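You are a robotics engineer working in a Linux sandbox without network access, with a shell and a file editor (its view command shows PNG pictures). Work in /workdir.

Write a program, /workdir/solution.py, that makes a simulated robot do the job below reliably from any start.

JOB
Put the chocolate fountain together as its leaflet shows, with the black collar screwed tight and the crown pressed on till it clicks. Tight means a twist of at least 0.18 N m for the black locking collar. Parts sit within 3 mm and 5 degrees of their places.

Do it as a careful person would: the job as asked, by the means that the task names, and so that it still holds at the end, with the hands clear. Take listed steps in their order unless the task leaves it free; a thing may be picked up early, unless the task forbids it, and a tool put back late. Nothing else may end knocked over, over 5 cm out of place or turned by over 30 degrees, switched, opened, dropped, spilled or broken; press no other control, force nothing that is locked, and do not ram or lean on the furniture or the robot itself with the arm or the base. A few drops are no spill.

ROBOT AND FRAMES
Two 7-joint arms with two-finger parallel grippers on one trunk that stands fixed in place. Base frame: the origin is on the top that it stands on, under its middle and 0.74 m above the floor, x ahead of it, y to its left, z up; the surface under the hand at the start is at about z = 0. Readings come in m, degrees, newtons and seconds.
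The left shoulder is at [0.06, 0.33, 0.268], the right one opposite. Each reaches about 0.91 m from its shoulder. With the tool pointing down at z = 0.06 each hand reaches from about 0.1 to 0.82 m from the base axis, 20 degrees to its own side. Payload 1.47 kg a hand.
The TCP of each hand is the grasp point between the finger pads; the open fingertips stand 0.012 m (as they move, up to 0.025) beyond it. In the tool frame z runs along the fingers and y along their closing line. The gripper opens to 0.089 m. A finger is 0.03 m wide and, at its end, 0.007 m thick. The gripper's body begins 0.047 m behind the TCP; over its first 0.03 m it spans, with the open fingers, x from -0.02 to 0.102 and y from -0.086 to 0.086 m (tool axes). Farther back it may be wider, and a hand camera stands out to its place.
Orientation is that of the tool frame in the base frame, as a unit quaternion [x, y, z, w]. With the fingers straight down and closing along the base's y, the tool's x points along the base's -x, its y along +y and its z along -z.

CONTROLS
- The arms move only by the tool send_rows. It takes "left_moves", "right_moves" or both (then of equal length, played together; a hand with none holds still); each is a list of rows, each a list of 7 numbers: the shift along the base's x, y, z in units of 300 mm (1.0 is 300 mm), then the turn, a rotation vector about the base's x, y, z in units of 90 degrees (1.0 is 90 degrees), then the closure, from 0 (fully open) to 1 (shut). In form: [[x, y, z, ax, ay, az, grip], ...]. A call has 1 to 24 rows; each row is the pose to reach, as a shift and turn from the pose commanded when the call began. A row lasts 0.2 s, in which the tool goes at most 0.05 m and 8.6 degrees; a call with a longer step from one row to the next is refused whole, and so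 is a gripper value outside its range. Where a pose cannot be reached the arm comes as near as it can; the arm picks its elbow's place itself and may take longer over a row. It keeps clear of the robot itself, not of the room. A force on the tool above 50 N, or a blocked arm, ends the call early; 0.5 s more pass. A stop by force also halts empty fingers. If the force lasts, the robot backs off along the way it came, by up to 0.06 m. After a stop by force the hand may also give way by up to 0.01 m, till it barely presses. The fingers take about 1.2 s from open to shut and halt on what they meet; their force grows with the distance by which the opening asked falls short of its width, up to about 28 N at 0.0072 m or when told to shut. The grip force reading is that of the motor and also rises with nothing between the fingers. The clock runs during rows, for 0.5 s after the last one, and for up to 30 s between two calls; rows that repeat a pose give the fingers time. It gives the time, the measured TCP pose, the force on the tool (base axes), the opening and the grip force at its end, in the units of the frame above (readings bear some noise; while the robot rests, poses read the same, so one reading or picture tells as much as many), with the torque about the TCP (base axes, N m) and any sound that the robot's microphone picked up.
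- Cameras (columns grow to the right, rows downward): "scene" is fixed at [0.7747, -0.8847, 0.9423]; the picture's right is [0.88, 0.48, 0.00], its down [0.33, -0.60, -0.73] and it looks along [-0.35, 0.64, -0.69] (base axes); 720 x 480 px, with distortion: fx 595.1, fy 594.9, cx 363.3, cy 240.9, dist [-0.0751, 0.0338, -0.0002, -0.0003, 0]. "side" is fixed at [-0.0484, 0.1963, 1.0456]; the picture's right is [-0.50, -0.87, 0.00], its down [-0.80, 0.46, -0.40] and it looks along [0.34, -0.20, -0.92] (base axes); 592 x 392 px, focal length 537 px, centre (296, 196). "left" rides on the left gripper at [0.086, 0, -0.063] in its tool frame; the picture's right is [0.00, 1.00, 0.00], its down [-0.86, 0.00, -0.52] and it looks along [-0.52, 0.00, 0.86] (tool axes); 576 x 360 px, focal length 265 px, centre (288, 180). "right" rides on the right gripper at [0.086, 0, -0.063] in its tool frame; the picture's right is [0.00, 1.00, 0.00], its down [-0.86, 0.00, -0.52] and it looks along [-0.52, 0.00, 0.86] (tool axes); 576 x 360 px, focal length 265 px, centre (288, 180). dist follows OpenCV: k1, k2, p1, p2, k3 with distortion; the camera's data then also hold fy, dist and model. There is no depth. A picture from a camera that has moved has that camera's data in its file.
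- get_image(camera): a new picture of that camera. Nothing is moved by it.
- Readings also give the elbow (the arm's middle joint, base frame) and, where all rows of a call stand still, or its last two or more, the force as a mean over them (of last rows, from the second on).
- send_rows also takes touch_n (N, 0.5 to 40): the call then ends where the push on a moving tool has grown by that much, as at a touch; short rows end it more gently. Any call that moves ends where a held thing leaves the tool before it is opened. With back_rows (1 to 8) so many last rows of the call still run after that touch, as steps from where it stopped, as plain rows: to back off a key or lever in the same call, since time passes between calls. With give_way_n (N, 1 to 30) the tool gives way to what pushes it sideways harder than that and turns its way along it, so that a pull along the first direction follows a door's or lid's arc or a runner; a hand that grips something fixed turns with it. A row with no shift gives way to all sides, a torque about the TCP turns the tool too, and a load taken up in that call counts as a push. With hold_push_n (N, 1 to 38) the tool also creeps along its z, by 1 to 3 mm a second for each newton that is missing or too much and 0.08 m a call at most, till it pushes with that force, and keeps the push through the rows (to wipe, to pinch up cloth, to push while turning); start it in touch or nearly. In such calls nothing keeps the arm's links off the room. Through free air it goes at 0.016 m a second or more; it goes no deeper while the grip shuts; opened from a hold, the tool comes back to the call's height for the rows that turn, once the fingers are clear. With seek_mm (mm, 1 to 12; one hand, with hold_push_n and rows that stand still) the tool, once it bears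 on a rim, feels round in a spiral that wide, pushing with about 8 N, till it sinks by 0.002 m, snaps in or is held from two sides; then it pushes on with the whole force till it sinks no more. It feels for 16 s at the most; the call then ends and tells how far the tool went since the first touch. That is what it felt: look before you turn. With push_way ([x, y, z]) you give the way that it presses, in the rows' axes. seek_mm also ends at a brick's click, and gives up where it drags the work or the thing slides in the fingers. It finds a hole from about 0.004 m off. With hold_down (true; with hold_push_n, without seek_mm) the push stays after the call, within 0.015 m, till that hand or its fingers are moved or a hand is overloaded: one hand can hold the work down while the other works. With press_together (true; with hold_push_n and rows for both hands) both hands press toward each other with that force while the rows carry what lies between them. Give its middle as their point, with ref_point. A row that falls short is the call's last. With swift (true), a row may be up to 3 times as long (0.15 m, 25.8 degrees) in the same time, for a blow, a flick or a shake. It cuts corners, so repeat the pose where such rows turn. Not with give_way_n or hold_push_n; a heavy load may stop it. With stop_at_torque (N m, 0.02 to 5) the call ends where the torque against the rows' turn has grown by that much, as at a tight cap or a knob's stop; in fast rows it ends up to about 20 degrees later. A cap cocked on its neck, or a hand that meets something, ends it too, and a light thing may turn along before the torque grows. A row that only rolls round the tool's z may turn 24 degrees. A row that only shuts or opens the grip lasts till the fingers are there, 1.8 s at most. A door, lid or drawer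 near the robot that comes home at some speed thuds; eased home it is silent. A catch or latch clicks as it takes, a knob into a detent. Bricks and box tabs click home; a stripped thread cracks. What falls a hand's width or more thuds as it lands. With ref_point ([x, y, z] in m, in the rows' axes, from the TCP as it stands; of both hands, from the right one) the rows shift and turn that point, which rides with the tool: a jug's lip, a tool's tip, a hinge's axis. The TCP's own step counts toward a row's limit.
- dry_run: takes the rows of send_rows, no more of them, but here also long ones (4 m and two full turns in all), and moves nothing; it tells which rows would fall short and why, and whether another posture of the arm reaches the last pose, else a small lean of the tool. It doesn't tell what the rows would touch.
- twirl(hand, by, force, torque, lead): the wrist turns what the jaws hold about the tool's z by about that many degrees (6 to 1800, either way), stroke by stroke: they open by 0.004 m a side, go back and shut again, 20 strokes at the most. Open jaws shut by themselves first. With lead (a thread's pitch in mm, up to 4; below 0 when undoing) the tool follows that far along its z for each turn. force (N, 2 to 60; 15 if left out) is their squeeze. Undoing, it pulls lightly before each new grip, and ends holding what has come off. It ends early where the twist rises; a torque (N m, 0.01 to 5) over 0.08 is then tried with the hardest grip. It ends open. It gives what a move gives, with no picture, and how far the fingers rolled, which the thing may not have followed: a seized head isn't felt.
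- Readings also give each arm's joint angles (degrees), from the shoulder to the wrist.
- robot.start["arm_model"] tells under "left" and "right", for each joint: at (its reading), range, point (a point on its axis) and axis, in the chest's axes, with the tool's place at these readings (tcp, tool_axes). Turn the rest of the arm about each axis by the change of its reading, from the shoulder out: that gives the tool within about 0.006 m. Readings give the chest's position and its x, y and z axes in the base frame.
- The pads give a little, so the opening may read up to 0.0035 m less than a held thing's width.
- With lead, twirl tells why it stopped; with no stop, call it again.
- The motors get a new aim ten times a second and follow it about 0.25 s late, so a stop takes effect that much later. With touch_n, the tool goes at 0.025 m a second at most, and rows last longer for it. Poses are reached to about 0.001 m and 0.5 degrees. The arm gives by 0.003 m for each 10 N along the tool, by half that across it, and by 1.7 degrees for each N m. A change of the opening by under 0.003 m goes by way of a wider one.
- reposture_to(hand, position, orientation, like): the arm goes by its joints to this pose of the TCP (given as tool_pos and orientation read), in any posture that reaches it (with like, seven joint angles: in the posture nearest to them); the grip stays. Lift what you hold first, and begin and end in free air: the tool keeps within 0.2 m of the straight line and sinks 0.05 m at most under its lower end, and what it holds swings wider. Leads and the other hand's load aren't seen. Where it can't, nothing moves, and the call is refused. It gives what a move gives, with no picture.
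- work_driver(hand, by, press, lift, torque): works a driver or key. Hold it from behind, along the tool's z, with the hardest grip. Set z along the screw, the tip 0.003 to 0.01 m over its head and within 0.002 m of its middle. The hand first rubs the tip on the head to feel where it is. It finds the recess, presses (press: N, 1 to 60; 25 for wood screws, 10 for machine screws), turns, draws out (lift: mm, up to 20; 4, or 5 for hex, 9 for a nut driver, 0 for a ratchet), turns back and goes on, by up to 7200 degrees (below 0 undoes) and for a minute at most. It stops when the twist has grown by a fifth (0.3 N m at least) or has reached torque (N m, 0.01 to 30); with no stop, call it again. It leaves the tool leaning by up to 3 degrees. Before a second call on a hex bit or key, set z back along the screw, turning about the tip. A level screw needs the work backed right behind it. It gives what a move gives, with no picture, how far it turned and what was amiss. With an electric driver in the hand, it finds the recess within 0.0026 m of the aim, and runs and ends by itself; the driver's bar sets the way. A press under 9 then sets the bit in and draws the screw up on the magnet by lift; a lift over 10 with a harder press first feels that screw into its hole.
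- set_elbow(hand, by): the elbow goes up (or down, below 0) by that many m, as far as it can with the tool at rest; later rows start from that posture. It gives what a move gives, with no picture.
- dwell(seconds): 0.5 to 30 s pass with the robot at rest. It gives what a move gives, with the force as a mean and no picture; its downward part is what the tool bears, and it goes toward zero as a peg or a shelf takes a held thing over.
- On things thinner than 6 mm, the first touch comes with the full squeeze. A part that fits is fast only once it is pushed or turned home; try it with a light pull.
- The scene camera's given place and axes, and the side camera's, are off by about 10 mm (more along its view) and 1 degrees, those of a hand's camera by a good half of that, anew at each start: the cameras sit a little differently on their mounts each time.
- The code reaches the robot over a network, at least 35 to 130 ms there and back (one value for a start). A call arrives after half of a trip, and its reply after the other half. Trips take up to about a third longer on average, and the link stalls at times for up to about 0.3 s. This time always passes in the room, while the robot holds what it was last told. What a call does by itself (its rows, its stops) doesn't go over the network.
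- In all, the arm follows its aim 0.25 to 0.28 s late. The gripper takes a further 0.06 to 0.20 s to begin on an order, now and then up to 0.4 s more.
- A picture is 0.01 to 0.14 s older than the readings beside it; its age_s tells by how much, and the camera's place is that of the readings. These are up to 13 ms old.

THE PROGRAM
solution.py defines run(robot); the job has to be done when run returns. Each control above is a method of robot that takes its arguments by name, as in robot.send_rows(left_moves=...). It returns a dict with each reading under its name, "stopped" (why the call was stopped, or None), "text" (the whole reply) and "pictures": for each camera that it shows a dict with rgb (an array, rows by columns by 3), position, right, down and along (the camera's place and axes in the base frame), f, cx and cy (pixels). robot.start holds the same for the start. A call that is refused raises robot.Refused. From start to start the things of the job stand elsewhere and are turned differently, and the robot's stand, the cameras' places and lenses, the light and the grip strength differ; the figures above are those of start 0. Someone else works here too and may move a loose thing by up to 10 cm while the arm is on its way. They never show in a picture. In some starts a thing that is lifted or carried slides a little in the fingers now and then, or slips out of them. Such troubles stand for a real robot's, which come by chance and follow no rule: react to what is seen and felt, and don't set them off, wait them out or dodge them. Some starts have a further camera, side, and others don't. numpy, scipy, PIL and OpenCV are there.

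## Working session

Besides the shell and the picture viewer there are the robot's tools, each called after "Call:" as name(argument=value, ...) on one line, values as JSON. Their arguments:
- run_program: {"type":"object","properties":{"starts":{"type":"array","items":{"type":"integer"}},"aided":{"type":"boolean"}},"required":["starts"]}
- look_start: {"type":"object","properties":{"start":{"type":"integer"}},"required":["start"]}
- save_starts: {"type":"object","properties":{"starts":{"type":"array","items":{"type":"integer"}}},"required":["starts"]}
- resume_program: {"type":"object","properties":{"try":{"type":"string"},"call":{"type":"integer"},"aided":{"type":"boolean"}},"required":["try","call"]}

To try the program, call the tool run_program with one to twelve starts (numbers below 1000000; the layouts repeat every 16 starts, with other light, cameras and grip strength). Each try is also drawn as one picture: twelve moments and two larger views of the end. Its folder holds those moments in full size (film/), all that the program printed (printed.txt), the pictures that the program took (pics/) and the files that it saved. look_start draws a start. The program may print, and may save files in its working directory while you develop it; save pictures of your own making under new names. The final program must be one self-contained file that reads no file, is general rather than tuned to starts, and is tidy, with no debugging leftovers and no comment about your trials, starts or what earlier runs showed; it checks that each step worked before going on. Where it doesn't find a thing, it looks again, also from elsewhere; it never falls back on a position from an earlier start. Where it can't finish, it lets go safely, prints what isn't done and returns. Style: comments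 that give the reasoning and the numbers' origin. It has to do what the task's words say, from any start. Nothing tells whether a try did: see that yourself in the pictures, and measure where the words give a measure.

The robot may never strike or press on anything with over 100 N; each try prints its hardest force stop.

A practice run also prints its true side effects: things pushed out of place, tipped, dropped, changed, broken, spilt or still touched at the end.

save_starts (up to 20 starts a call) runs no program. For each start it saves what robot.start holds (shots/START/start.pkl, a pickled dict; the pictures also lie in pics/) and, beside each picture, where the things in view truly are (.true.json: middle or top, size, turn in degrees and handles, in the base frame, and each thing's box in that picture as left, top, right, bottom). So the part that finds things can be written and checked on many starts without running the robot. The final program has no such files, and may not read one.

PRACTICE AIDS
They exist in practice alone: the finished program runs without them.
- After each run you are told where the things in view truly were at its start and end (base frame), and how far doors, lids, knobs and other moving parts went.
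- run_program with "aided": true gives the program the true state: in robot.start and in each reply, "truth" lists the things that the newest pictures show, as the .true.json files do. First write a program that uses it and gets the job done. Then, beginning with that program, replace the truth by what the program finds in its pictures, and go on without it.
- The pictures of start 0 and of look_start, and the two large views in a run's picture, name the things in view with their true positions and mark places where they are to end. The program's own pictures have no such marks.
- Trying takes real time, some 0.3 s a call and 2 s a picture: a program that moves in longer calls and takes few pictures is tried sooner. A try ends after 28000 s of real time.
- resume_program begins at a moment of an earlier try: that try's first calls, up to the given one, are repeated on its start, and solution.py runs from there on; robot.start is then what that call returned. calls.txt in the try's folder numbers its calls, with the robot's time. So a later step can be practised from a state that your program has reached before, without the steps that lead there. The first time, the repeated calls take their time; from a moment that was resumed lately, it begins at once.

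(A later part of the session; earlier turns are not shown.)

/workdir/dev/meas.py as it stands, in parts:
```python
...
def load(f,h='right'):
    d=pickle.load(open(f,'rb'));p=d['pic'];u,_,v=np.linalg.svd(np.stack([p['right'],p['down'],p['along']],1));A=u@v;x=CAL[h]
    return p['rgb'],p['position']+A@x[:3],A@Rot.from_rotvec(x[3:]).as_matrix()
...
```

```bash
cd /workdir; cat dev/x0.py; echo ------; cat dev/x7.py; echo -----; cat dev/x6.py; echo ----; cat dev/x5.py; echo ---; cat dev/x4.py; echo ---; cat dev/x3.py
```

```text
# ---- exploration helpers
import pickle, time
np.set_printoptions(precision=2, suppress=True, linewidth=170)
NAMES={'black locking collar':'collar','brown crown cup':'crown','chocolate fountain base':'base','cream auger':'auger','large steel tier':'large tier','medium steel tier':'medium tier','small steel tier':'small tier','red sealing ring':'ring','steel chocolate basin':'basin','stepped steel tower':'tower','teal fountain board':'board','chocolate fountain leaflet':'leaflet'}
def things(t):
    t=t['things'] if isinstance(t,dict) else t
    return {NAMES.get(x['name'],x['name']):x for x in t}
PARK={'left':np.array([20,-5,5,70,0,100,-150.]),'right':np.array([0,-25,0,100,0,100,-150.])}
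class X:
    def __init__(s,robot,board=(.375,.002)):
        s.link=Link(robot);s.room=Room(board);s.arms={h:Arm(s.link,h,s.room) for h in HANDS}
        for h in HANDS:
            a=s.arms[h];a.other=s.arms[OTHER[h]]
            if a.gap<.085: a.grip=1. if a.reading('grasp_force')>15 else 1-a.gap/FULL_GAP
        s.mounts={'right':Pose(np.array([-0.15,-9.68,2.2])/1000,turn(np.array([3,-8.5,5.8])/1000)),'left':Pose(np.array([-5.67,2.77,-7.56])/1000,turn(np.array([-1.56,-2.98,1.55])/1000))}
        s.T={}
    def pic(s,a,name=None):
        r=s.link.call('get_image',camera=a.hand);p=r['pictures'][a.hand]
        v=View(p,a.hand,a.gap,[],s.mounts)
        a.biases.append(np.r_[v.tool.p-a.read_tool.p,Rotation.from_matrix(v.tool.R@a.read_tool.R.T).as_rotvec()])
        if r.get('truth'): s.T.update(things(r['truth']))
        if name:
            pickle.dump(dict(pic=p,truth=r.get('truth'),last={k:v for k,v in s.link.reply.items() if k!='pictures'}),open(name+'.pkl','wb'))
            cv2.imwrite(name+'.png',p['rgb'][:,:,::-1])
        return v
    def tr(s,*names):
        for n in names:
            t=s.T.get(n)
            if t: print('   truth',n,t['centre'],'yaw',t['yaw'],'tilt',t['tilt'],t['foot_top_z'])
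    def show(s,a,tag=''):
        r=s.link.reply
        print(tag,'t=%.1f'%r['clock'],a.hand,a.tool.p*1000,'z',a.tool.axis,'F',a.reading('wrist_force'),'T',a.reading('wrist_torque'),'gap',a.gap,'gf',a.reading('grasp_force'),'q',np.round(a.q),'stop',r['stopped'],{k:v for k,v in r.items() if not k.startswith(('left_','right_','chest')) and k not in('pictures','text','truth','clock','stopped','arm_model')},flush=True)
    def goto(s,a,cands,skip=(),gap=None):
        return a.enter(a.plans([(0,c) for c in cands],a.load_balls(gap),skip)).tools
    def look(s,a,target,d,el,azs,name=None):
        c=[];want=-(rot_z(float(azs[0]))@rot_y(float(el)))[:,0]
        for az in range(0,360,15):
          for lean in range(-70,71,10):
            R=tool_axes(az,lean);al=(R@CAMERA_MOUNT.R)[:,2]
            if angle_between(-al,want)<50: c.append((3*angle_between(-al,want),[Pose(np.array(target)-al*d-R@CAMERA_MOUNT.p,R)]))
        try: a.enter(a.plans(c))
        except Trouble as e: print('no look',name);return
        return s.pic(a,name)
def tooldown(p,heading,lean=0): return Pose(p,tool_axes(heading,lean))
def setup0(x):
    x.room.parts.update({'base':Pose((.385,.002,.009)),'ring':Pose((.27,.127,.016)),'basin':Pose((.43,.202,.009)),'large tier':Pose((.45,-.173,.009)),'medium tier':Pose((.445,-.326,.009)),'auger':Pose((.275,-.108,.009)),'small tier':Pose((.3,-.313,.009)),'crown':Pose((.231,.368,.009)),'collar':Pose((.195,.092,.005))})
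    ax=unit([-1,0,-.07]);x.room.parts['tower']=Pose(np.array([.075,-.118,.021])-ax*.075,swing(UP,ax))
_call=Link.call
LOG=[]
def _logged(self,control,**k):
    before=self.reply
    r=_call(self,control,**k)
    if control=='reposture_to':
        h=k['hand'];q=np.array(r[h+'_joint angles']);q0=np.array(before[h+'_joint angles'])
        if np.abs(q-k['like']).max()>4 or r['stopped'] or r['clock']-before['clock']>6:
            print('  REP',h,'dt %.1f'%(r['clock']-before['clock']),np.round(q0),'->',np.round(k['like']),'got',np.round(q),r['stopped'],flush=True)
    return r
Link.call=_logged
def rim_grip(lean,depth,flip):
    c,s=np.cos(np.radians(lean)),np.sin(np.radians(lean))
    z=np.array([-s,0,-c]);n=np.array([c,0,-s]);y=n*flip
    outer,inner=np.array([.088,0,.030]),np.array([.08175,0,.033])
    p=outer+n*((inner-outer)@n)/2+z*(depth-fingertip(.007))
    return Pose(p,np.stack([np.cross(y,z),y,z],1))
def around(part,grip,step=15): return [part*Pose(R=rot_z(az))*grip for az in range(0,360,step)]
AX=np.array([.385,.002,0])
FREE=np.diag([.004,.004,.004,.15,.15,.15])
def showp(tag,n,p): print('   fit',tag,n,p.to_world(UP*SHAPES[n].height/2)*1000,'axis',np.round(p.axis,3),'tilt %.1f'%angle_between(p.axis,UP))
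def top_grip(r,z,lean=0):
    R=tool_axes(0,lean);corner=np.array([-.015*(lean<0),0,fingertip(2*r)])
    return Pose(UP*z-R@corner,R)
def pick(x,a,n,grips,open_gap,fit=True,back=.06,lift=.06):
    P=x.room.parts
    ch=x.goto(a,[[g,g.moved(-g.axis*back)] for G in grips for g in around(P[n],G)],skip=[n],gap=open_gap)
    a.set_gap(open_gap);x.pic(a,n+'_hover');a.move(ch[0],touch_n=5);x.show(a,n+' at');x.pic(a,n+'_at')
    a.set_gap(0);x.show(a,'closed');x.pic(a,n+'_closed');x.tr(n)
    a.held,a.in_hand=n,a.tool.inverse()*P.pop(n)
    a.shift(UP*lift,step=.015);x.show(a,'lifted');v=x.pic(a,n+'_lift');x.tr(n)
    p=v.tool*a.in_hand;showp('prior',n,p)
    if fit:
        p=adjust([v],{n:p},np.diag([.002,.002,.002,.05,.05,.05]),reaches=(6,4,3,2,2))[n];showp('inhand',n,p);a.in_hand=v.tool.inverse()*p
def carry(x,a,z,clear):
    n=a.held;seat=Pose(AX+UP*z);G=a.in_hand.inverse()
    ch=x.goto(a,[[g,g.moved(UP*(clear-z+.025))] for g in around(seat,G)],skip=list(x.stack))
    a.move(ch[0].moved(UP*(clear-z)));x.pic(a,n+'_over');x.tr(n);return ch[0]
def release(x,a,z,gap,back=.07):
    n=a.held;a.set_gap(gap);a.held=None;x.room.parts[n]=Pose(AX+UP*z);x.stack.append(n);a.shift(-a.tool.axis*back);x.pic(a,n+'_done');x.tr(n,'base')
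def locate(x,a,n,azs,d=.15,el=55):
    P=x.room.parts;V=[]
    for i,az in enumerate(azs):
        v=x.look(a,P[n].to_world(UP*SHAPES[n].height/2),d,el,[az,az+15,az-15,az+30,az-30],'%s_look%d'%(n,i))
        if v: V.append(v)
    sh=grid(.008,.001);P[n]=P[n].moved(sh[agreement([Trace.of_part(v,n,P[n]) for v in V],sh).argmax()])
    P[n]=adjust(V,{n:P[n]},FREE,reaches=(5,4,3,2,2))[n];showp('',n,P[n]);x.tr(n)
def txt(x): print('   |',x.link.reply['text'].split('chest axes')[1].split('\n',1)[-1].replace('\n',' | '))
def side_grip(r,h,lean,flip,past=.013):
    # lean from the part's axis; the pad's leading corner lies `past` beyond the axis
    R=tool_axes(0,-lean) if flip>0 else tool_axes(180,lean)
    side=R.T@np.array([-1.,0,0]);ax=R.T@UP
    corners=np.array([[-.015,0,fingertip(2*r)],[.015,0,fingertip(2*r)]]);c=corners[np.argmax(corners@side)]-side*past
    s=np.linspace(-.04,.04,81)[:,None];L=c+s*ax;ok=(np.abs(L[:,0])<=.015)&(L[:,2]<=fingertip(2*r)+1e-9)&(L[:,2]>fingertip(2*r)-.035)
    c=L[ok].mean(0)
    return Pose(UP*h-R@c,R)
def scene(x,n): cv2.imwrite(n+'.png',x.link.robot.get_image(camera='scene')['pictures']['scene']['rgb'][:,:,::-1])
def down(x,a,g,n,over=.004,f=4):
    a.move(g.moved(-UP*over),step=.005,touch_n=f);x.show(a,'down');print('   left',(a.tool.p-g.p)*1000);x.pic(a,n+'_down');x.tr(n,'base')
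------
AX=np.array([.3843,.0027,0])
def run(robot):
    x=X(robot);setup0(x);R,L=x.arms['right'],x.arms['left'];P=x.room.parts
    P['ring']=Pose(AX+UP*.084);P['basin']=Pose(AX+UP*.09);P['collar']=Pose(AX+UP*.093);P['auger']=Pose(AX+UP*.109);x.stack=['base','ring','basin','collar','auger']
    a=L;x.pic(R);x.pic(L);R.park()
    ax=unit([-1,0,-.07]);P['tower']=Pose(np.array([.075,-.118,.021])-ax*.075,rot_y(-94.))
    locate(x,a,'tower',(-150,-100,-50),d=.2,el=55)
    P['tower']=Pose(P['tower'].p,swing(rot_y(-94.)[:,2],P['tower'].axis)@rot_y(-94.))
    pick(x,a,'tower',[side_grip(.0182,.101,l,1) for l in (75,90,)],.054)
    g=carry(x,a,.093,.245);scene(x,'tower_scene')
    x.look(R,AX+UP*.26,.2,10,[90],'tower_side');x.tr('tower','auger')
    down(x,a,g,'tower');x.pic(R,'tower_side2');release(x,a,.093,.06);x.tr('auger');x.pic(R,'tower_side3')
    a.park();a=R
    x.look(R,AX+UP*.19,.13,15,[90],'tower_side4')
    for n,z,r,h in (('large tier',.12,.0253,.031),('medium tier',.159,.0227,.030),('small tier',.196,.0202,.028)):
        locate(x,a,n,(0,90),d=.17,el=55)
        P[n]=Pose([*P[n].p[:2],.009])
        pick(x,a,n,[top_grip(r,h-.0115,-50)],2*r+.016)
        g=carry(x,a,z,.235);down(x,a,g,n,over=.012);release(x,a,z,2*r+.016,.05)
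-----
def txt(x): print('   |',x.link.reply['text'].split('chest axes')[1].split('\n',1)[-1].replace('\n',' | '))
def run(robot):
    x=X(robot);setup0(x);R,L=x.arms['right'],x.arms['left'];P=x.room.parts
    P['ring']=Pose(AX+UP*.084);P['basin']=Pose(AX+UP*.09);P['collar']=Pose(AX+UP*.093);x.stack=['base','ring','basin','collar']
    a=R;x.pic(a);x.pic(L)
    r=x.link.call('twirl',hand='right',by=720,force=15,torque=.25,lead=2);txt(x);x.show(a,'twirl');x.pic(a,'collar_tw');x.tr('collar','basin','base')
    a.set_gap(0);x.show(a,'grip')
    for i in range(4):
        a.rows([(np.zeros(3),a.tool.axis*np.radians(1.0))]+[(np.zeros(3),a.tool.axis*np.radians(2.0))]*3);x.show(a,'turn');txt(x);x.pic(a);x.tr('collar','basin','base')
        if abs(a.reading('wrist_torque')[2])>.3: break
    a.set_gap(.056);a.shift(UP*.08)
    pick(x,a,'auger',[top_grip(.012,.128-.04)],.05,fit=False,lift=.03)
    ch,q=x.best(a,[[tooldown((.33,.0,.36),h)] for h in range(0,360,30)]);a.travel(q)
    hub=(a.tool*a.in_hand).p
    x.look(L,hub,.13,-35,[-90,-70,-110,-50,-30],'hub0')
    x.look(L,hub+UP*.06,.2,0,[-90,-70,-110,-50,-30],'hub1')
    x.pic(a,'auger_hand');x.tr('auger')
    L.travel(PARK['left'])
----
def run(robot):
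    x=X(robot);setup0(x);R,L=x.arms['right'],x.arms['left'];P=x.room.parts
    P['ring']=Pose(AX+UP*.084);x.stack=['base','ring']
    a=R;x.pic(a)
    pick(x,a,'basin',[rim_grip(31.5,.022,f) for f in (1,-1)],.02)
    g=carry(x,a,.090,.112)
    a.move(g.moved(-UP*.004),step=.003,touch_n=4);x.show(a,'down');print('   left',(a.tool.p-g.p)*1000);x.pic(a,'basin_down');x.tr('basin','base')
    release(x,a,.090,.02,.05)
    ax=turn([0,np.radians(-17),0]);P['collar']=Pose(np.array([.195,.092,.012])-ax@UP*.0075,ax)
    locate(x,a,'collar',(60,150))
    pick(x,a,'collar',[top_grip(.018,.003)],.056)
    g=carry(x,a,.093,.133)
    a.move(g.moved(-UP*.004),step=.003,touch_n=4);x.show(a,'down');print('   left',(a.tool.p-g.p)*1000);x.pic(a,'collar_down');x.tr('collar','basin','ring','base')
    r=x.link.call('twirl',hand='right',by=720,force=15,torque=.25,lead=2);print(r['text'].split('chest axes')[1]);x.show(a,'twirl');print('   left',(a.tool.p-g.p)*1000);x.pic(a,'collar_tw');x.tr('collar','basin','base')
---
def run(robot):
    x=X(robot);setup0(x);R,L=x.arms['right'],x.arms['left'];P=x.room.parts
    AX=np.array([.385,.002,0]);P['ring']=Pose(AX+UP*.084)
    a=R;x.pic(a)
    for lean,depth in ((20,.018),(33,.022),(43,.022)):
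        x.pic(a);c=x.T['basin']['centre'];P['basin']=Pose((c[0],c[1],.009))
        G=[g for f in (1,-1) for g in around(P['basin'],rim_grip(lean,depth,f))]
        ch,q=x.best(a,[[g,g.moved(-g.axis*.06)] for g in G],skip=['basin'],gap=.02)
        a.travel(q);a.set_gap(.02);a.move(ch[0],touch_n=5);x.show(a,'at %d'%lean)
        a.set_gap(0);x.show(a,'closed');x.pic(a,'b%d_closed'%lean);x.tr('basin')
        a.shift(UP*.05,step=.01);x.show(a,'lifted');x.pic(a,'b%d_lift'%lean);x.tr('basin')
        x.link.call('dwell',seconds=3);x.show(a,'dwell');x.pic(a);x.tr('basin')
        a.shift(UP*.05,step=.04);a.shift(-UP*.05,step=.04);x.pic(a);x.tr('basin')
        cv2.imwrite('b%d_scene.png'%lean,robot.get_image(camera='scene')['pictures']['scene']['rgb'][:,:,::-1])
        a.move(ch[0],touch_n=8);a.set_gap(.02);a.move(ch[1])
---
def run(robot):
    x=X(robot);setup0(x);R,L=x.arms['right'],x.arms['left'];P=x.room.parts
    L.travel(PARK['left'])
    home=np.array([0,-10,0,70,0,90,0.])
    R.travel(home)
    def go(a,q,tag=''):
        q=np.array(q,float);p,Rm=forward(a.hand,q);t=x.link.reply['clock'];c=a.clearance(q,a.load_balls())
        try: r=_call(x.link,'reposture_to',hand=a.hand,position=p.tolist(),like=q.tolist(),orientation=Rotation.from_matrix(Rm).as_quat().tolist())
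        except Trouble as e: print(tag,np.round(q),'REFUSED',c.argmin(),round(c.min(),3));return False
        d=a.q-q
        print(tag,np.round(q),'dt %.1f'%(r['clock']-t),'dev',np.round(d),'clear',c.argmin(),round(c.min(),3),r['stopped'] or '',flush=True)
        return np.abs(d).max()<12
    def sweep(j,vals,base=home):
        R.travel(base)
        for v in vals:
            q=base.copy();q[j]=v
            if not go(R,q,'j%d'%(j+1)): break
    for args in [(6,[50,100,140,155,162,167,171]),(4,[45,90,130,150,160,166,171]),(5,[130,150,160,168,173]),(5,[50,20,8,0,-10,-40,-70,-85]),
                 (3,[50,35,25,15]),(3,[110,140,150,155,160,164],np.array([0,-40,0,70,0,90,0.])),(3,[110,140,150,155,160,164],np.array([0,-30,0,70,0,20,0.])),(2,[-45,-90,-130,-150,-160,-168])]:
        try: sweep(*args)
        except Trouble as e: print(e)
    R.travel(home)
    ch,q=x.best(R,[[tooldown((.4,-.1,.3),90)]]);R.travel(q)
    ch,q=x.best(L,[[tooldown((.4,.2,.3),-90)]]);L.travel(q)
    for y in (.15,.12,.1,.08,.06,.04,.03,.02,.01):
        q=follow('left',L.q,tooldown((.4,y,.3),-90))[-1]
        if not go(L,q,'near %.2f'%y): break
```

```bash
cd /workdir; for f in dev/fake.py dev/fk0.py dev/lay.py dev/t1.py dev/util.py dev/mk.sh dev/pr.sh dev/sheet.py dev/cal1.py dev/meas.py; do echo "## $f"; cat $f; done; ls runs/013_start0; cat runs/013_start0/calls.txt | cut -c1-150 | tail -50
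```

```text
## dev/fake.py
# kinematic stand-in for the robot, to catch plain bugs before a real try
import sys,pickle,numpy as np,time
sys.path.insert(0,'/workdir')
import solution as S
from scipy.spatial.transform import Rotation as Ro
class Fake:
    class Refused(Exception): pass
    def __init__(s,n):
        s.start=pickle.load(open('/workdir/shots/%d/start.pkl'%n,'rb'));s.r=dict(s.start);s.r['stopped']=None;s.r['text']='';s.n=0
    def setq(s,h,q):
        p,R=S.forward(h,q);s.r=dict(s.r);s.r[h+'_joint angles']=list(q);s.r[h+'_tool_pos']=list(p);s.r[h+'_orientation']=list(Ro.from_matrix(R).as_quat());s.n+=1;return s.r
    def reposture_to(s,hand,position,orientation,like): return s.setq(hand,np.array(like))
    def send_rows(s,**k):
        for h in S.HANDS:
            if h+'_moves' in k:
                row=np.array(k[h+'_moves'][-1]);q=np.array(s.r[h+'_joint angles']);p,R=S.forward(h,q)
                w=S.follow(h,q,S.Pose(p+row[:3]*.3,S.turn(row[3:6]*np.pi/2)@R));assert w is not None
                s.setq(h,w[-1]);s.r[h+'_finger_gap']=max((1-row[6])*.089,0.03)
        return s.r
    def get_image(s,camera):
        p=dict(s.start['pictures'][camera])
        if camera in S.HANDS:
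            c=S.Pose(*S.forward(camera,np.array(s.r[camera+'_joint angles'])))*S.CAMERA_MOUNT
            p.update(position=c.p,right=c.R[:,0],down=c.R[:,1],along=c.R[:,2])
        return {'pictures':{camera:p}}
    def twirl(s,**k): return s.r
    def dwell(s,**k): return s.r
if __name__=='__main__':
    import os;os.makedirs('/tmp/fk',exist_ok=True);os.chdir('/tmp/fk')
    t=time.time();f=Fake(int(sys.argv[1]) if len(sys.argv)>1 else 0);S.run(f);print('calls',f.n,'time',time.time()-t)
## dev/fk0.py
import sys;sys.path.insert(0,'dev');import fake,os,time,numpy as np
os.makedirs('/tmp/fk',exist_ok=True);os.chdir('/tmp/fk')
fake.S.adjust=lambda v,p,*a,**k:p
fake.S.agreement=lambda t,s:-np.linalg.norm(s,axis=1)
f=fake.Fake(0);t=time.time();fake.S.run(f);print(f.n,time.time()-t)
## dev/lay.py
import json
def layout(n):
    T={}
    for f in glob.glob(f'/workdir/shots/{n}/pics/*.true.json'):
        T.update(things(json.load(open(f))))
    return T
def true_pose(n,t):
    c=np.array(t['centre']);h=SHAPES[n].height
    if n=='base': c=c+[.005,0,0];c[2]=.009;return Pose(c)
    if n=='tower' and t['tilt']>45:
        y=t['yaw']-90 if t['yaw']>0 else t['yaw']+90
        R=rot_z(float(y))@rot_y(-float(t['tilt']))
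    else: R=rot_y(-float(t['tilt']))
    return Pose(c-R[:,2]*h/2,R)
## dev/t1.py
import sys;sys.path.insert(0,'dev');from util import *
exec(src(*'abcd'))
np.set_printoptions(precision=2,suppress=True,linewidth=170)
mounts={'right':Pose(np.array([-0.15,-9.68,2.2])/1000,turn(np.array([3,-8.5,5.8])/1000)),'left':Pose(np.array([-5.67,2.77,-7.56])/1000,turn(np.array([-1.56,-2.98,1.55])/1000))}
def load(f,h):
    d=pickle.load(open(f,'rb'));v=View(d['pic'],h,d['last'][h+'_finger_gap'],[],mounts);v.name=f;return v
def draw(v,traces,box=None,k=3):
    im=cv2.resize(v.rgb[:,:,::-1],None,fx=k,fy=k,interpolation=cv2.INTER_CUBIC);im=np.uint8(255*(im/255)**.7)
    P=np.concatenate([t.pixels for t in traces])
    for u in (P+.5)*k-.5: cv2.circle(im,tuple(np.int32(u*8)),6,(0,255,0),-1,cv2.LINE_AA,3)
    if box:
        c=np.int32(np.clip((P.max(0)+P.min(0))/2*k,[box[0]//2,box[1]//2],[576*k-box[0]//2,360*k-box[1]//2]));im=im[c[1]-box[1]//2:c[1]+box[1]//2,c[0]-box[0]//2:c[0]+box[0]//2]
    return im[::-1,::-1]
def sheet(I,cols,f='dev/v.png'):
    I=list(I)
    while len(I)%cols: I.append(I[0]*0)
    cv2.imwrite(f,np.vstack([np.hstack(I[i:i+cols]) for i in range(0,len(I),cols)]))
if __name__=='__main__':
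    V={f.split('/')[-1][:-4]:load(f,'right') for f in sorted(glob.glob('runs/004_start0/*.pkl'))}
    P={'base':Pose((.38,.002,.009)),'ring':Pose((.27,.127,.016)),'basin':Pose((.43,.202,.009)),'large tier':Pose((.45,-.173,.009)),'medium tier':Pose((.445,-.326,.009)),'auger':Pose((.275,-.108,.009))}
    import time;t=time.time()
    vs=list(V.values())
    FE=FINGER_EDGES;Tf=Trace.of_fingers;Trace.of_fingers=classmethod(lambda c,v:c(v,np.zeros((0,3)),np.zeros((0,3)),np.zeros(0)))
    P=adjust(vs,P,np.diag([.003,.003,.0005,0,0,0])[:,:3],calibrate=True);print(time.time()-t)
    for n,p in P.items(): print(n,p.p*1000)
    m=mounts['right'];print(m.p*1000,Rotation.from_matrix(m.R).as_rotvec()*1000)
    I=[]
    for n,vn in [('base','base0'),('base','base1'),('base','base3'),('basin','basin1'),('basin','basin2'),('large tier','large0'),('medium tier','medium2'),('ring','ring0')]:
        I.append(draw(V[vn],[Trace.of_part(V[vn],n,P[n],every=4)],(640,600),2.5 if n!='ring' else 5) if 0 else draw(V[vn],[Trace.of_part(V[vn],n,P[n],every=4)],(640,540),2 if n in('base','basin') else 3))
    I.append(draw(V['base3'],[Tf(V['base3'])],(640,540),2))
    sheet(I,3)
## dev/util.py
import os,glob,pickle
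def src(*names): return ''.join(open(f).read() for n in names for f in sorted(glob.glob('/workdir/src/%s_*.py'%n)))
## dev/mk.sh
#!/bin/bash
# mk.sh letters files...
cd /workdir; L=$1; shift
(for ((i=0;i<${#L};i++)); do cat src/${L:$i:1}_*.py; done; cat "$@" </dev/null) > solution.py
python3 -c "import solution"
## dev/pr.sh
#!/bin/bash
sed 's/{"right joints.*//; s/{"left joints.*//; s/; the commanded pose.*//' /workdir/runs/$1*/printed.txt | grep -v "REP.*None" | cut -c1-${2:-240}
## dev/sheet.py
import cv2,numpy as np,sys,glob,os
# sheet.py cols scale files...
cols=int(sys.argv[1]);k=float(sys.argv[2]);I=[]
for f in sys.argv[3:]:
    im=cv2.imread(f)
    if im is None: continue
    if im.shape[:2]==(360,576): im=im[::-1,::-1]
    im=cv2.resize(im,(int(576*k),int(360*k)),interpolation=cv2.INTER_CUBIC if k>=1 else cv2.INTER_AREA)
    cv2.putText(im,os.path.basename(f)[:-4],(5,18),0,.55,(0,255,255),1);I.append(im)
while len(I)%cols: I.append(I[0]*0)
cv2.imwrite('dev/v.png',np.vstack([np.hstack(I[i:i+cols]) for i in range(0,len(I),cols)]))
## dev/cal1.py
import pickle,glob,sys,numpy as np,cv2,itertools
from scipy.spatial.transform import Rotation as Rot
from scipy.optimize import least_squares
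sys.path.insert(0,'dev');from kin import fk
np.set_printoptions(precision=2,suppress=True,linewidth=160)
h=sys.argv[1];F=sys.argv[2:];D=[pickle.load(open(f,'rb')) for f in F]
def axes(p):
    u,_,v=np.linalg.svd(np.stack([p['right'],p['down'],p['along']],1));return u@v
M0=Rot.from_euler('xyz',[-31.15,0,90],degrees=True).as_matrix()
Ac=np.array([axes(d['pic']) for d in D]);Pc=np.array([d['pic']['position'] for d in D])
Rt=np.array([Rot.from_quat(d['last'][h+'_orientation']).as_matrix() for d in D]);Pt=np.array([d['last'][h+'_tool_pos'] for d in D])
Rc=Ac@M0.T
A=np.concatenate([np.hstack([R,np.eye(3)]) for R in Rc]);y=(Pc-Pt).ravel()*1000;x=np.linalg.lstsq(A,y,rcond=None)[0];print('mount, world bias',x,'rms',(A@x-y).std())
for f,e,a,b,p in zip(F,(A@x-y).reshape(-1,3),Rc,Rt,Pt): print(f.split('/')[-1],p,e,Rot.from_matrix(a@b.T).as_rotvec(degrees=True))
sift=cv2.SIFT_create(contrastThreshold=.02);K=[]
for d in D:
    g=cv2.cvtColor(d['pic']['rgb'],cv2.COLOR_RGB2GRAY);m=np.full(g.shape,255,np.uint8);m[225:,100:215]=0;m[225:,365:470]=0;m[300:,60:520]=0
    k,de=sift.detectAndCompute(g,m);K.append((np.array([x.pt for x in k])-.25,de))
def rays(x,i,uv):
    n=(uv-[288+x[7],180+x[8]])/(264.7+x[6]);n=n*(1+x[9]*(n*n).sum(1))[:,None]
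    d=np.c_[n,np.ones(len(n))]@Rot.from_rotvec(x[3:6]/1000).as_matrix().T
    d=np.einsum('nij,nj->ni',As[i],d);return Ps[i]+As[i]@(x[:3]/1000),d/np.linalg.norm(d,axis=1)[:,None]
def res(x,M,full=False):
    a,u=rays(x,M[:,0].astype(int),M[:,2:4]);b,v=rays(x,M[:,1].astype(int),M[:,4:6])
    n=np.cross(u,v);nn=np.linalg.norm(n,axis=1);w=b-a
    s=(np.cross(w,v)*n).sum(1)/nn**2;t=(np.cross(w,u)*n).sum(1)/nn**2
    e=(w*n).sum(1)/nn/np.hypot(s,t)*265
    return (e,s,t,a+u*s[:,None]) if full else e
M=[];bf=cv2.BFMatcher()
for i,j in itertools.combinations(range(len(D)),2):
    if np.linalg.norm(Pc[i]-Pc[j])<.03: continue
    m=[a for a,b in bf.knnMatch(K[i][1],K[j][1],k=2) if a.distance<.7*b.distance]
    if len(m)>=8: M+=[[i,j,*K[i][0][a.queryIdx],*K[j][0][a.trainIdx]] for a in m]
As,Ps=Ac,Pc
M=np.array(M);x=np.zeros(10);e,s,t,X=res(x,M,True);M=M[(s>.05)&(t>.05)&(np.abs(e)<12)];print(len(M))
for nm,As,Ps in (('cam',Ac,Pc),('tcp',Rt@M0,Pt+Rt@[.086,0,-.063])):
 for free in (6,9):
  x=np.zeros(10)
  for sc in (3,1,.4):
    r=least_squares(lambda y:res(np.r_[y,np.zeros(10-free)],M),x[:free],loss='cauchy',f_scale=sc);x[:free]=r.x
  e=res(x,M);print(nm,x,'%.3f %.3f'%(np.median(np.abs(e)),(np.abs(e)<.5).mean()),np.sqrt(np.diag(np.linalg.inv(r.jac.T@r.jac)))*.3)
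## dev/meas.py
import pickle,sys,numpy as np,cv2
from scipy.spatial.transform import Rotation as Rot
CAL={'right':np.array([-0.15,-9.68,2.2,3,-8.5,5.8])/1000,'left':np.array([-5.67,2.77,-7.56,-1.56,-2.98,1.55])/1000}
def load(f,h='right'):
    d=pickle.load(open(f,'rb'));p=d['pic'];u,_,v=np.linalg.svd(np.stack([p['right'],p['down'],p['along']],1));A=u@v;x=CAL[h]
    return p['rgb'],p['position']+A@x[:3],A@Rot.from_rotvec(x[3:]).as_matrix()
def pr(c,X):
    d=(X-c[1])@c[2];return d[...,:2]/d[...,2:]*264.7+[288,180]
def side(f,o,ax,rr,z0,z1,k,gam=.7,h='right'):
    c=load(f,h);o=np.array(o,float);ax=np.array(ax,float);ax/=np.linalg.norm(ax);e=np.cross(o-c[1],ax);e/=np.linalg.norm(e)
    rs=np.arange(-rr,rr,1/k);zs=np.arange(z1,z0,-1/k)
    uv=pr(c,o+(rs[None,:,None]*e+zs[:,None,None]*ax)/1000).astype('f')
    im=cv2.remap(c[0][:,:,::-1],uv[...,0],uv[...,1],cv2.INTER_CUBIC);im=np.uint8(255*(im/255)**gam)
    for z in range(int(np.ceil(z0/5))*5,z1,5):
        y=int((z1-z)*k);cv2.line(im,(0,y),(10,y),(0,255,255));cv2.putText(im,str(z),(12,y+4),0,.4,(0,255,255))
        for r in range(-(rr//5)*5,rr,5): cv2.circle(im,(int((r+rr)*k),y),1,(255,0,255) if r%10==0 else (0,255,0),-1)
    return im
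def show(I):
    H=max(i.shape[0] for i in I);cv2.imwrite('dev/v.png',np.hstack([np.pad(i,((0,H-i.shape[0]),(0,4),(0,0))) for i in I]))
def radial(f,c3,r0,r1,h='right'):
    c=load(f,h);a=np.linspace(0,2*np.pi,180,endpoint=False);rs=np.arange(r0,r1,.25)
    def prof(c3):
        X=np.array(c3)+np.stack([rs[:,None]*np.cos(a),rs[:,None]*np.sin(a),0*rs[:,None]*a],-1)/1000;uv=pr(c,X).astype('f')
        im=cv2.remap(c[0].astype('f'),uv[...,0],uv[...,1],cv2.INTER_CUBIC);return np.median(np.linalg.norm(np.gradient(im,axis=0),axis=-1),1)
    best=max(((prof(np.add(c3,[dx/1000,dy/1000,0]))**2).sum(),dx,dy) for dx in np.arange(-1.5,1.6,.25) for dy in np.arange(-1.5,1.6,.25))
    g=prof(np.add(c3,[best[1]/1000,best[2]/1000,0]))
    print(f,best[1:],[(float(rs[i]),round(float(g[i]),1)) for i in range(1,len(g)-1) if g[i]>g[i-1] and g[i]>g[i+1] and g[i]>2])
calls.txt
film
film.png
large tier_at.pkl
large tier_at.png
large tier_closed.pkl
large tier_closed.png
large tier_done.pkl
large tier_done.png
large tier_down.pkl
large tier_down.png
large tier_hover.pkl
large tier_hover.png
large tier_lift.pkl
large tier_lift.png
large tier_look0.pkl
large tier_look0.png
large tier_look1.pkl
large tier_look1.png
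large tier_over.pkl
large tier_over.png
medium tier_at.pkl
medium tier_at.png
medium tier_closed.pkl
medium tier_closed.png
medium tier_hover.pkl
medium tier_hover.png
medium tier_lift.pkl
medium tier_lift.png
medium tier_look0.pkl
medium tier_look0.png
medium tier_look1.pkl
medium tier_look1.png
pics
printed.txt
solution.py
tower_at.pkl
tower_at.png
tower_closed.pkl
tower_closed.png
tower_done.pkl
tower_done.png
tower_down.pkl
tower_down.png
tower_hover.pkl
tower_hover.png
tower_lift.pkl
tower_lift.png
tower_look0.pkl
tower_look0.png
tower_look1.pkl
tower_look1.png
tower_look2.pkl
tower_look2.png
tower_over.pkl
tower_over.png
tower_scene.png
tower_side.pkl
tower_side.png
tower_side2.pkl
tower_side2.png
tower_side3.pkl
tower_side3.png
tower_side4.pkl
tower_side4.png
175 301.3 s reposture_to
176 303.4 s reposture_to
177 304.8 s reposture_to
178 308.2 s reposture_to
179 308.2 s get_image
180 312.1 s reposture_to
181 313.8 s reposture_to
182 315.4 s reposture_to
183 317.1 s reposture_to
184 318.7 s reposture_to
185 320.4 s reposture_to
186 320.5 s get_image
187 324.0 s reposture_to
188 325.1 s reposture_to
189 325.2 s get_image
190 326.5 s reposture_to
191 327.9 s send_rows
192 328.0 s get_image
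193 331.0 s send_rows
194 331.0 s get_image
195 332.7 s send_rows
196 332.7 s get_image
197 334.5 s send_rows
198 334.6 s get_image
199 337.1 s reposture_to
200 338.3 s reposture_to
201 339.4 s reposture_to
202 340.6 s reposture_to
203 341.6 s send_rows
204 341.7 s get_image
205 347.4 s send_rows
206 347.4 s get_image
207 348.8 s send_rows
208 350.2 s send_rows
209 350.3 s get_image
210 353.4 s reposture_to
211 353.5 s get_image
212 355.9 s reposture_to
213 357.3 s reposture_to
214 357.4 s get_image
215 359.7 s reposture_to
216 360.9 s send_rows
217 360.9 s get_image
218 363.9 s send_rows
219 364.0 s get_image
220 365.9 s send_rows
221 366.0 s get_image
222 367.8 s send_rows
223 367.9 s get_image
224 370.4 s reposture_to
```

```bash
cd /workdir; dev/pr.sh 013 260 | tail -45; ls start0 start0/pics shots/0 shots/0/pics; python3 -c "
import json;d=json.load(open('shots/0/pics/000_scene.true.json'));print(json.dumps(d)[:2500])"
```

```text
   truth auger [0.383, 0.002, 0.173] yaw -105.0 tilt 0 [0.109, 0.237]
   fit  large tier [ 450.83 -173.19   24.49] axis [-0.02  0.    1.  ] tilt 1.1
   truth large tier [0.45, -0.173, 0.025] yaw -90.0 tilt 0 [0.009, 0.04]
large tier at t=331.0 right [ 452.55 -180.4    53.02] z [-0.2   0.74 -0.64] F [-0.1  0.2  0.4] T [-0.01  0.01  0.  ] gap 0.0666 gf 0.0 q [ -33.   26.   34.  130.   44.   53. -140.] stop None 
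closed t=332.7 right [ 452.47 -180.99   53.74] z [-0.2   0.74 -0.64] F [-1.2  0.1  3.5] T [-0.11  0.08  0.03] gap 0.0504 gf 28.1 q [ -33.   25.   34.  130.   44.   54. -140.] stop None 
   truth large tier [0.45, -0.173, 0.025] yaw -90.0 tilt 0 [0.009, 0.04]
lifted t=334.5 right [ 452.67 -179.87  114.17] z [-0.2   0.74 -0.64] F [ 0.4 -0.6 -0.5] T [0.01 0.03 0.01] gap 0.0504 gf 27.1 q [ -36.   15.   36.  131.   46.   62. -136.] stop None 
   truth large tier [0.45, -0.172, 0.085] yaw -90.0 tilt 0 [0.069, 0.101]
   fit prior large tier [ 451.5  -172.17   85.11] axis [-0.  0.  1.] tilt 0.2
   fit inhand large tier [ 451.18 -172.26   85.42] axis [-0.02 -0.01  1.  ] tilt 1.2
   truth large tier [0.385, 0.001, 0.25] yaw -75.0 tilt 1 [0.233, 0.268]
down t=347.4 right [389.1   -3.65 167.58] z [-0.4   0.66 -0.64] F [-0.6 -0.3  1.2] T [ 0.01 -0.01  0.05] gap 0.0504 gf 27.3 q [ -20.   12.   46.  127.   49.   61. -124.] stop stopped in row 24 (right hand): the force on the tool changed by as much as was asked
   left [0.82 0.16 3.07]
   truth large tier [0.384, 0.003, 0.139] yaw -75.0 tilt 1 [0.121, 0.156]
   truth base [0.379, 0.003, 0.069] yaw -93.0 tilt 0 [0.009, 0.129]
   truth large tier [0.384, 0.003, 0.138] yaw -75.0 tilt 0 [0.122, 0.154]
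   truth base [0.379, 0.003, 0.069] yaw -93.0 tilt 0 [0.009, 0.129]
   fit  medium tier [ 445.89 -326.36   23.53] axis [-0.  0.  1.] tilt 0.3
   truth medium tier [0.445, -0.326, 0.024] yaw -90.0 tilt 0 [0.009, 0.039]
medium tier at t=363.9 right [ 450.26 -332.94   53.44] z [-0.39  0.66 -0.64] F [0.2 0.9 0.2] T [-0.02 -0.01  0.01] gap 0.0611 gf 0.1 q [ -40.   32.   23.  114.   21.   75. -148.] stop None 
closed t=365.9 right [ 450.27 -333.23   53.66] z [-0.38  0.66 -0.64] F [-0.3  0.5  1. ] T [-0.03  0.    0.  ] gap 0.0455 gf 27.1 q [ -40.   32.   23.  114.   21.   75. -148.] stop None 
   truth medium tier [0.446, -0.325, 0.024] yaw -90.0 tilt 0 [0.009, 0.039]
lifted t=367.8 right [ 450.68 -333.73  113.56] z [-0.38  0.66 -0.64] F [ 0.1  0.9 -1. ] T [ 0.   -0.01 -0.01] gap 0.0455 gf 27.0 q [ -41.   25.   25.  114.   23.   82. -146.] stop None 
   truth medium tier [0.446, -0.326, 0.084] yaw -90.0 tilt 0 [0.069, 0.099]
   fit prior medium tier [ 446.4  -326.95   83.87] axis [ 0. -0.  1.] tilt 0.1
   fit inhand medium tier [ 446.82 -326.32   84.53] axis [0. 0. 1.] tilt 0.1
  REP right dt 2.6 [ -41.   25.   25.  114.   23.   82. -146.] -> [ -44.    9.   16.   84.   44.   97. -105.] got [ -47.   10.   19.   84.   44.   96. -105.] stopped (right hand): the held thing left the tool
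Traceback (most recent call last):
  File "solution.py", line 930, in run
    g=carry(x,a,z,.235);down(x,a,g,n,over=.012);release(x,a,z,2*r+.016,.05)
  File "solution.py", line 889, in carry
    ch=x.goto(a,[[g,g.moved(UP*(clear-z+.025))] for g in around(seat,G)],skip=list(x.stack))
  File "solution.py", line 839, in goto
    return a.enter(a.plans([(0,c) for c in cands],a.load_balls(gap),skip)).tools
           ~~~~~~~^^^^^^^^^^^^^^^^^^^^^^^^^^^^^^^^^^^^^^^^^^^^^^^^^^^^^^^^
  File "solution.py", line 700, in enter
    self.travel(route)
    ~~~~~~~~~~~^^^^^^^
  File "solution.py", line 758, in travel
    raise Trouble("the %s arm was stopped on its way: %s" % (self.hand, reply["stopped"]))
<run_path>.Trouble: the right arm was stopped on its way: stopped (right hand): the held thing left the tool
shots/0:
pics
start.pkl

shots/0/pics:
000_left.json
000_left.png
000_left.true.json
000_right.json
000_right.png
000_right.true.json
000_scene.json
000_scene.png
000_scene.true.json
000_side.json
000_side.png
000_side.true.json

start0:
pics

start0/pics:
000_left.json
000_left.png
000_right.json
000_right.png
000_scene.json
000_scene.png
000_side.json
000_side.png
{"time_s": 0.0, "things": [{"name": "red sealing ring", "centre": [0.27, 0.127, 0.019], "size": [0.042, 0.042, 0.006], "yaw": -90.0, "tilt": 0, "foot_top_z": [0.016, 0.022], "box": [367, 201, 385, 213]}, {"name": "steel chocolate basin", "centre": [0.43, 0.202, 0.026], "size": [0.176, 0.176, 0.033], "yaw": -90.0, "tilt": 0, "foot_top_z": [0.009, 0.042], "box": [413, 181, 486, 231]}, {"name": "cream auger", "centre": [0.275, -0.108, 0.073], "size": [0.024, 0.024, 0.128], "yaw": -90.0, "tilt": 0, "foot_top_z": [0.009, 0.137], "box": [321, 226, 335, 274]}, {"name": "stepped steel tower", "centre": [0.075, -0.118, 0.021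], "size": [0.047, 0.047, 0.15], "yaw": 91.0, "tilt": 94, "foot_top_z": [-0.016, 0.059], "box": [222, 225, 286, 258]}, {"name": "large steel tier", "centre": [0.45, -0.173, 0.025], "size": [0.126, 0.126, 0.031], "yaw": -90.0, "tilt": 0, "foot_top_z": [0.009, 0.04], "box": [356, 295, 418, 345]}, {"name": "medium steel tier", "centre": [0.445, -0.326, 0.024], "size": [0.103, 0.103, 0.03], "yaw": -90.0, "tilt": 0, "foot_top_z": [0.009, 0.039], "box": [321, 351, 376, 398]}, {"name": "small steel tier", "centre": [0.3, -0.313, 0.023], "size": [0.079, 0.079, 0.028], "yaw": -90.0, "tilt": 0, "foot_top_z": [0.009, 0.037], "box": [266, 323, 307, 356]}, {"name": "black locking collar", "centre": [0.195, 0.092, 0.012], "size": [0.036, 0.036, 0.015], "yaw": 161.0, "tilt": 17, "foot_top_z": [-0.001, 0.026], "box": [335, 201, 351, 214]}, {"name": "brown crown cup", "centre": [0.231, 0.368, 0.021], "size": [0.054, 0.054, 0.024], "yaw": -109.0, "tilt": 0, "foot_top_z": [0.009, 0.033], "box": [394, 144, 414, 161]}, {"name": "chocolate fountain base", "centre": [0.38, 0.002, 0.069], "size": [0.14, 0.15, 0.12], "yaw": -90.0, "tilt": 0, "foot_top_z": [0.009, 0.129], "box": [362, 215, 429, 277]}, {"name": "chocolate fountain leaflet", "centre": [0.644, 0.002, 0.133], "size": [0.42, 0.193, 0.265], "yaw": -90.0, "tilt": 0, "foot_top_z": [0.0, 0.265], "box": [424, 155, 585, 394]}, {"name": "teal fountain board", "centre": [0.375, 0.002, 0.011], "size": [0.8, 0.33, 0.021], "yaw": -90.0, "tilt": 0, "foot_top_z": [0.0, 0.021], "box": [227, 153, 515, 426]}]}
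```

View /workdir/start0/pics/000_scene.png

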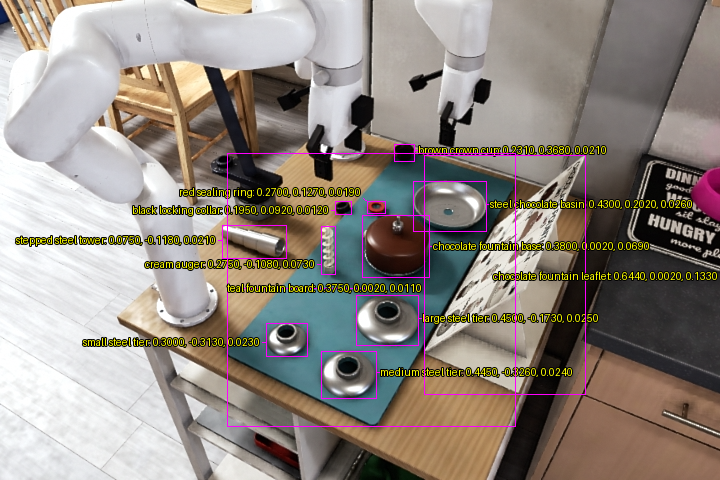

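View /workdir/runs/013_start0/film.png

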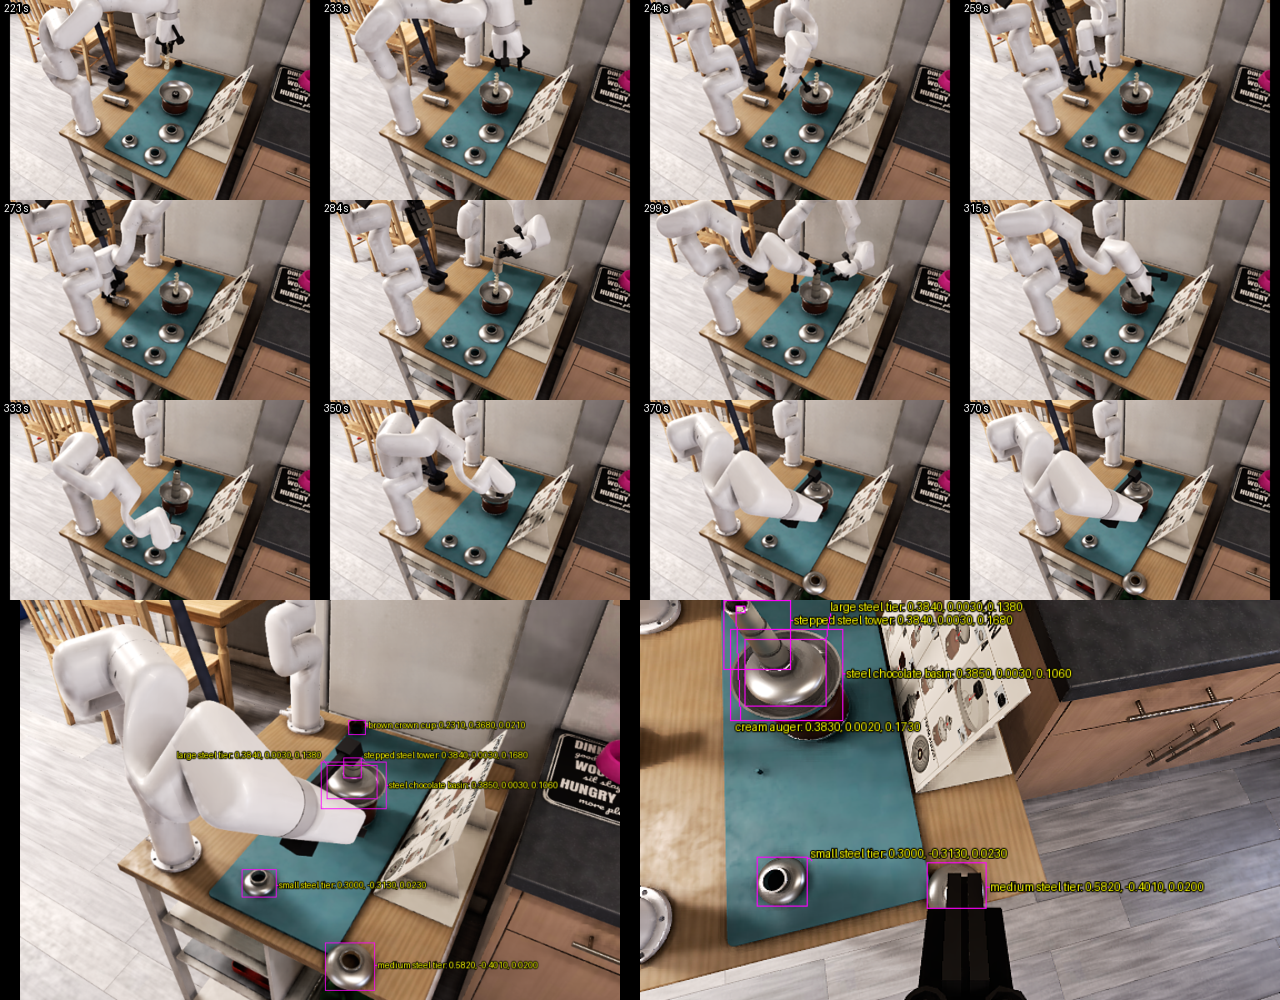

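```bash
cd /workdir; R=runs/013_start0; python3 dev/sheet.py 2 1.2 "$R/medium tier_at.png" "$R/medium tier_lift.png" "$R/large tier_over.png" "$R/large tier_down.png"; sed -n 25,40p $R/calls.txt; ls $R/film
```

```text
25 31.7 s reposture_to
26 33.4 s reposture_to
27 34.6 s send_rows
28 34.6 s get_image
29 37.9 s send_rows
30 38.0 s get_image
31 39.4 s send_rows
32 41.0 s send_rows
33 41.0 s get_image
34 41.1 s get_image
35 43.9 s reposture_to
36 45.3 s reposture_to
37 46.9 s send_rows
38 46.9 s get_image
39 50.0 s send_rows
40 50.0 s get_image
00_221s.png
01_233s.png
02_246s.png
03_259s.png
04_273s.png
05_284s.png
06_299s.png
07_315s.png
08_333s.png
09_350s.png
10_370s.png
11_370s.png
```

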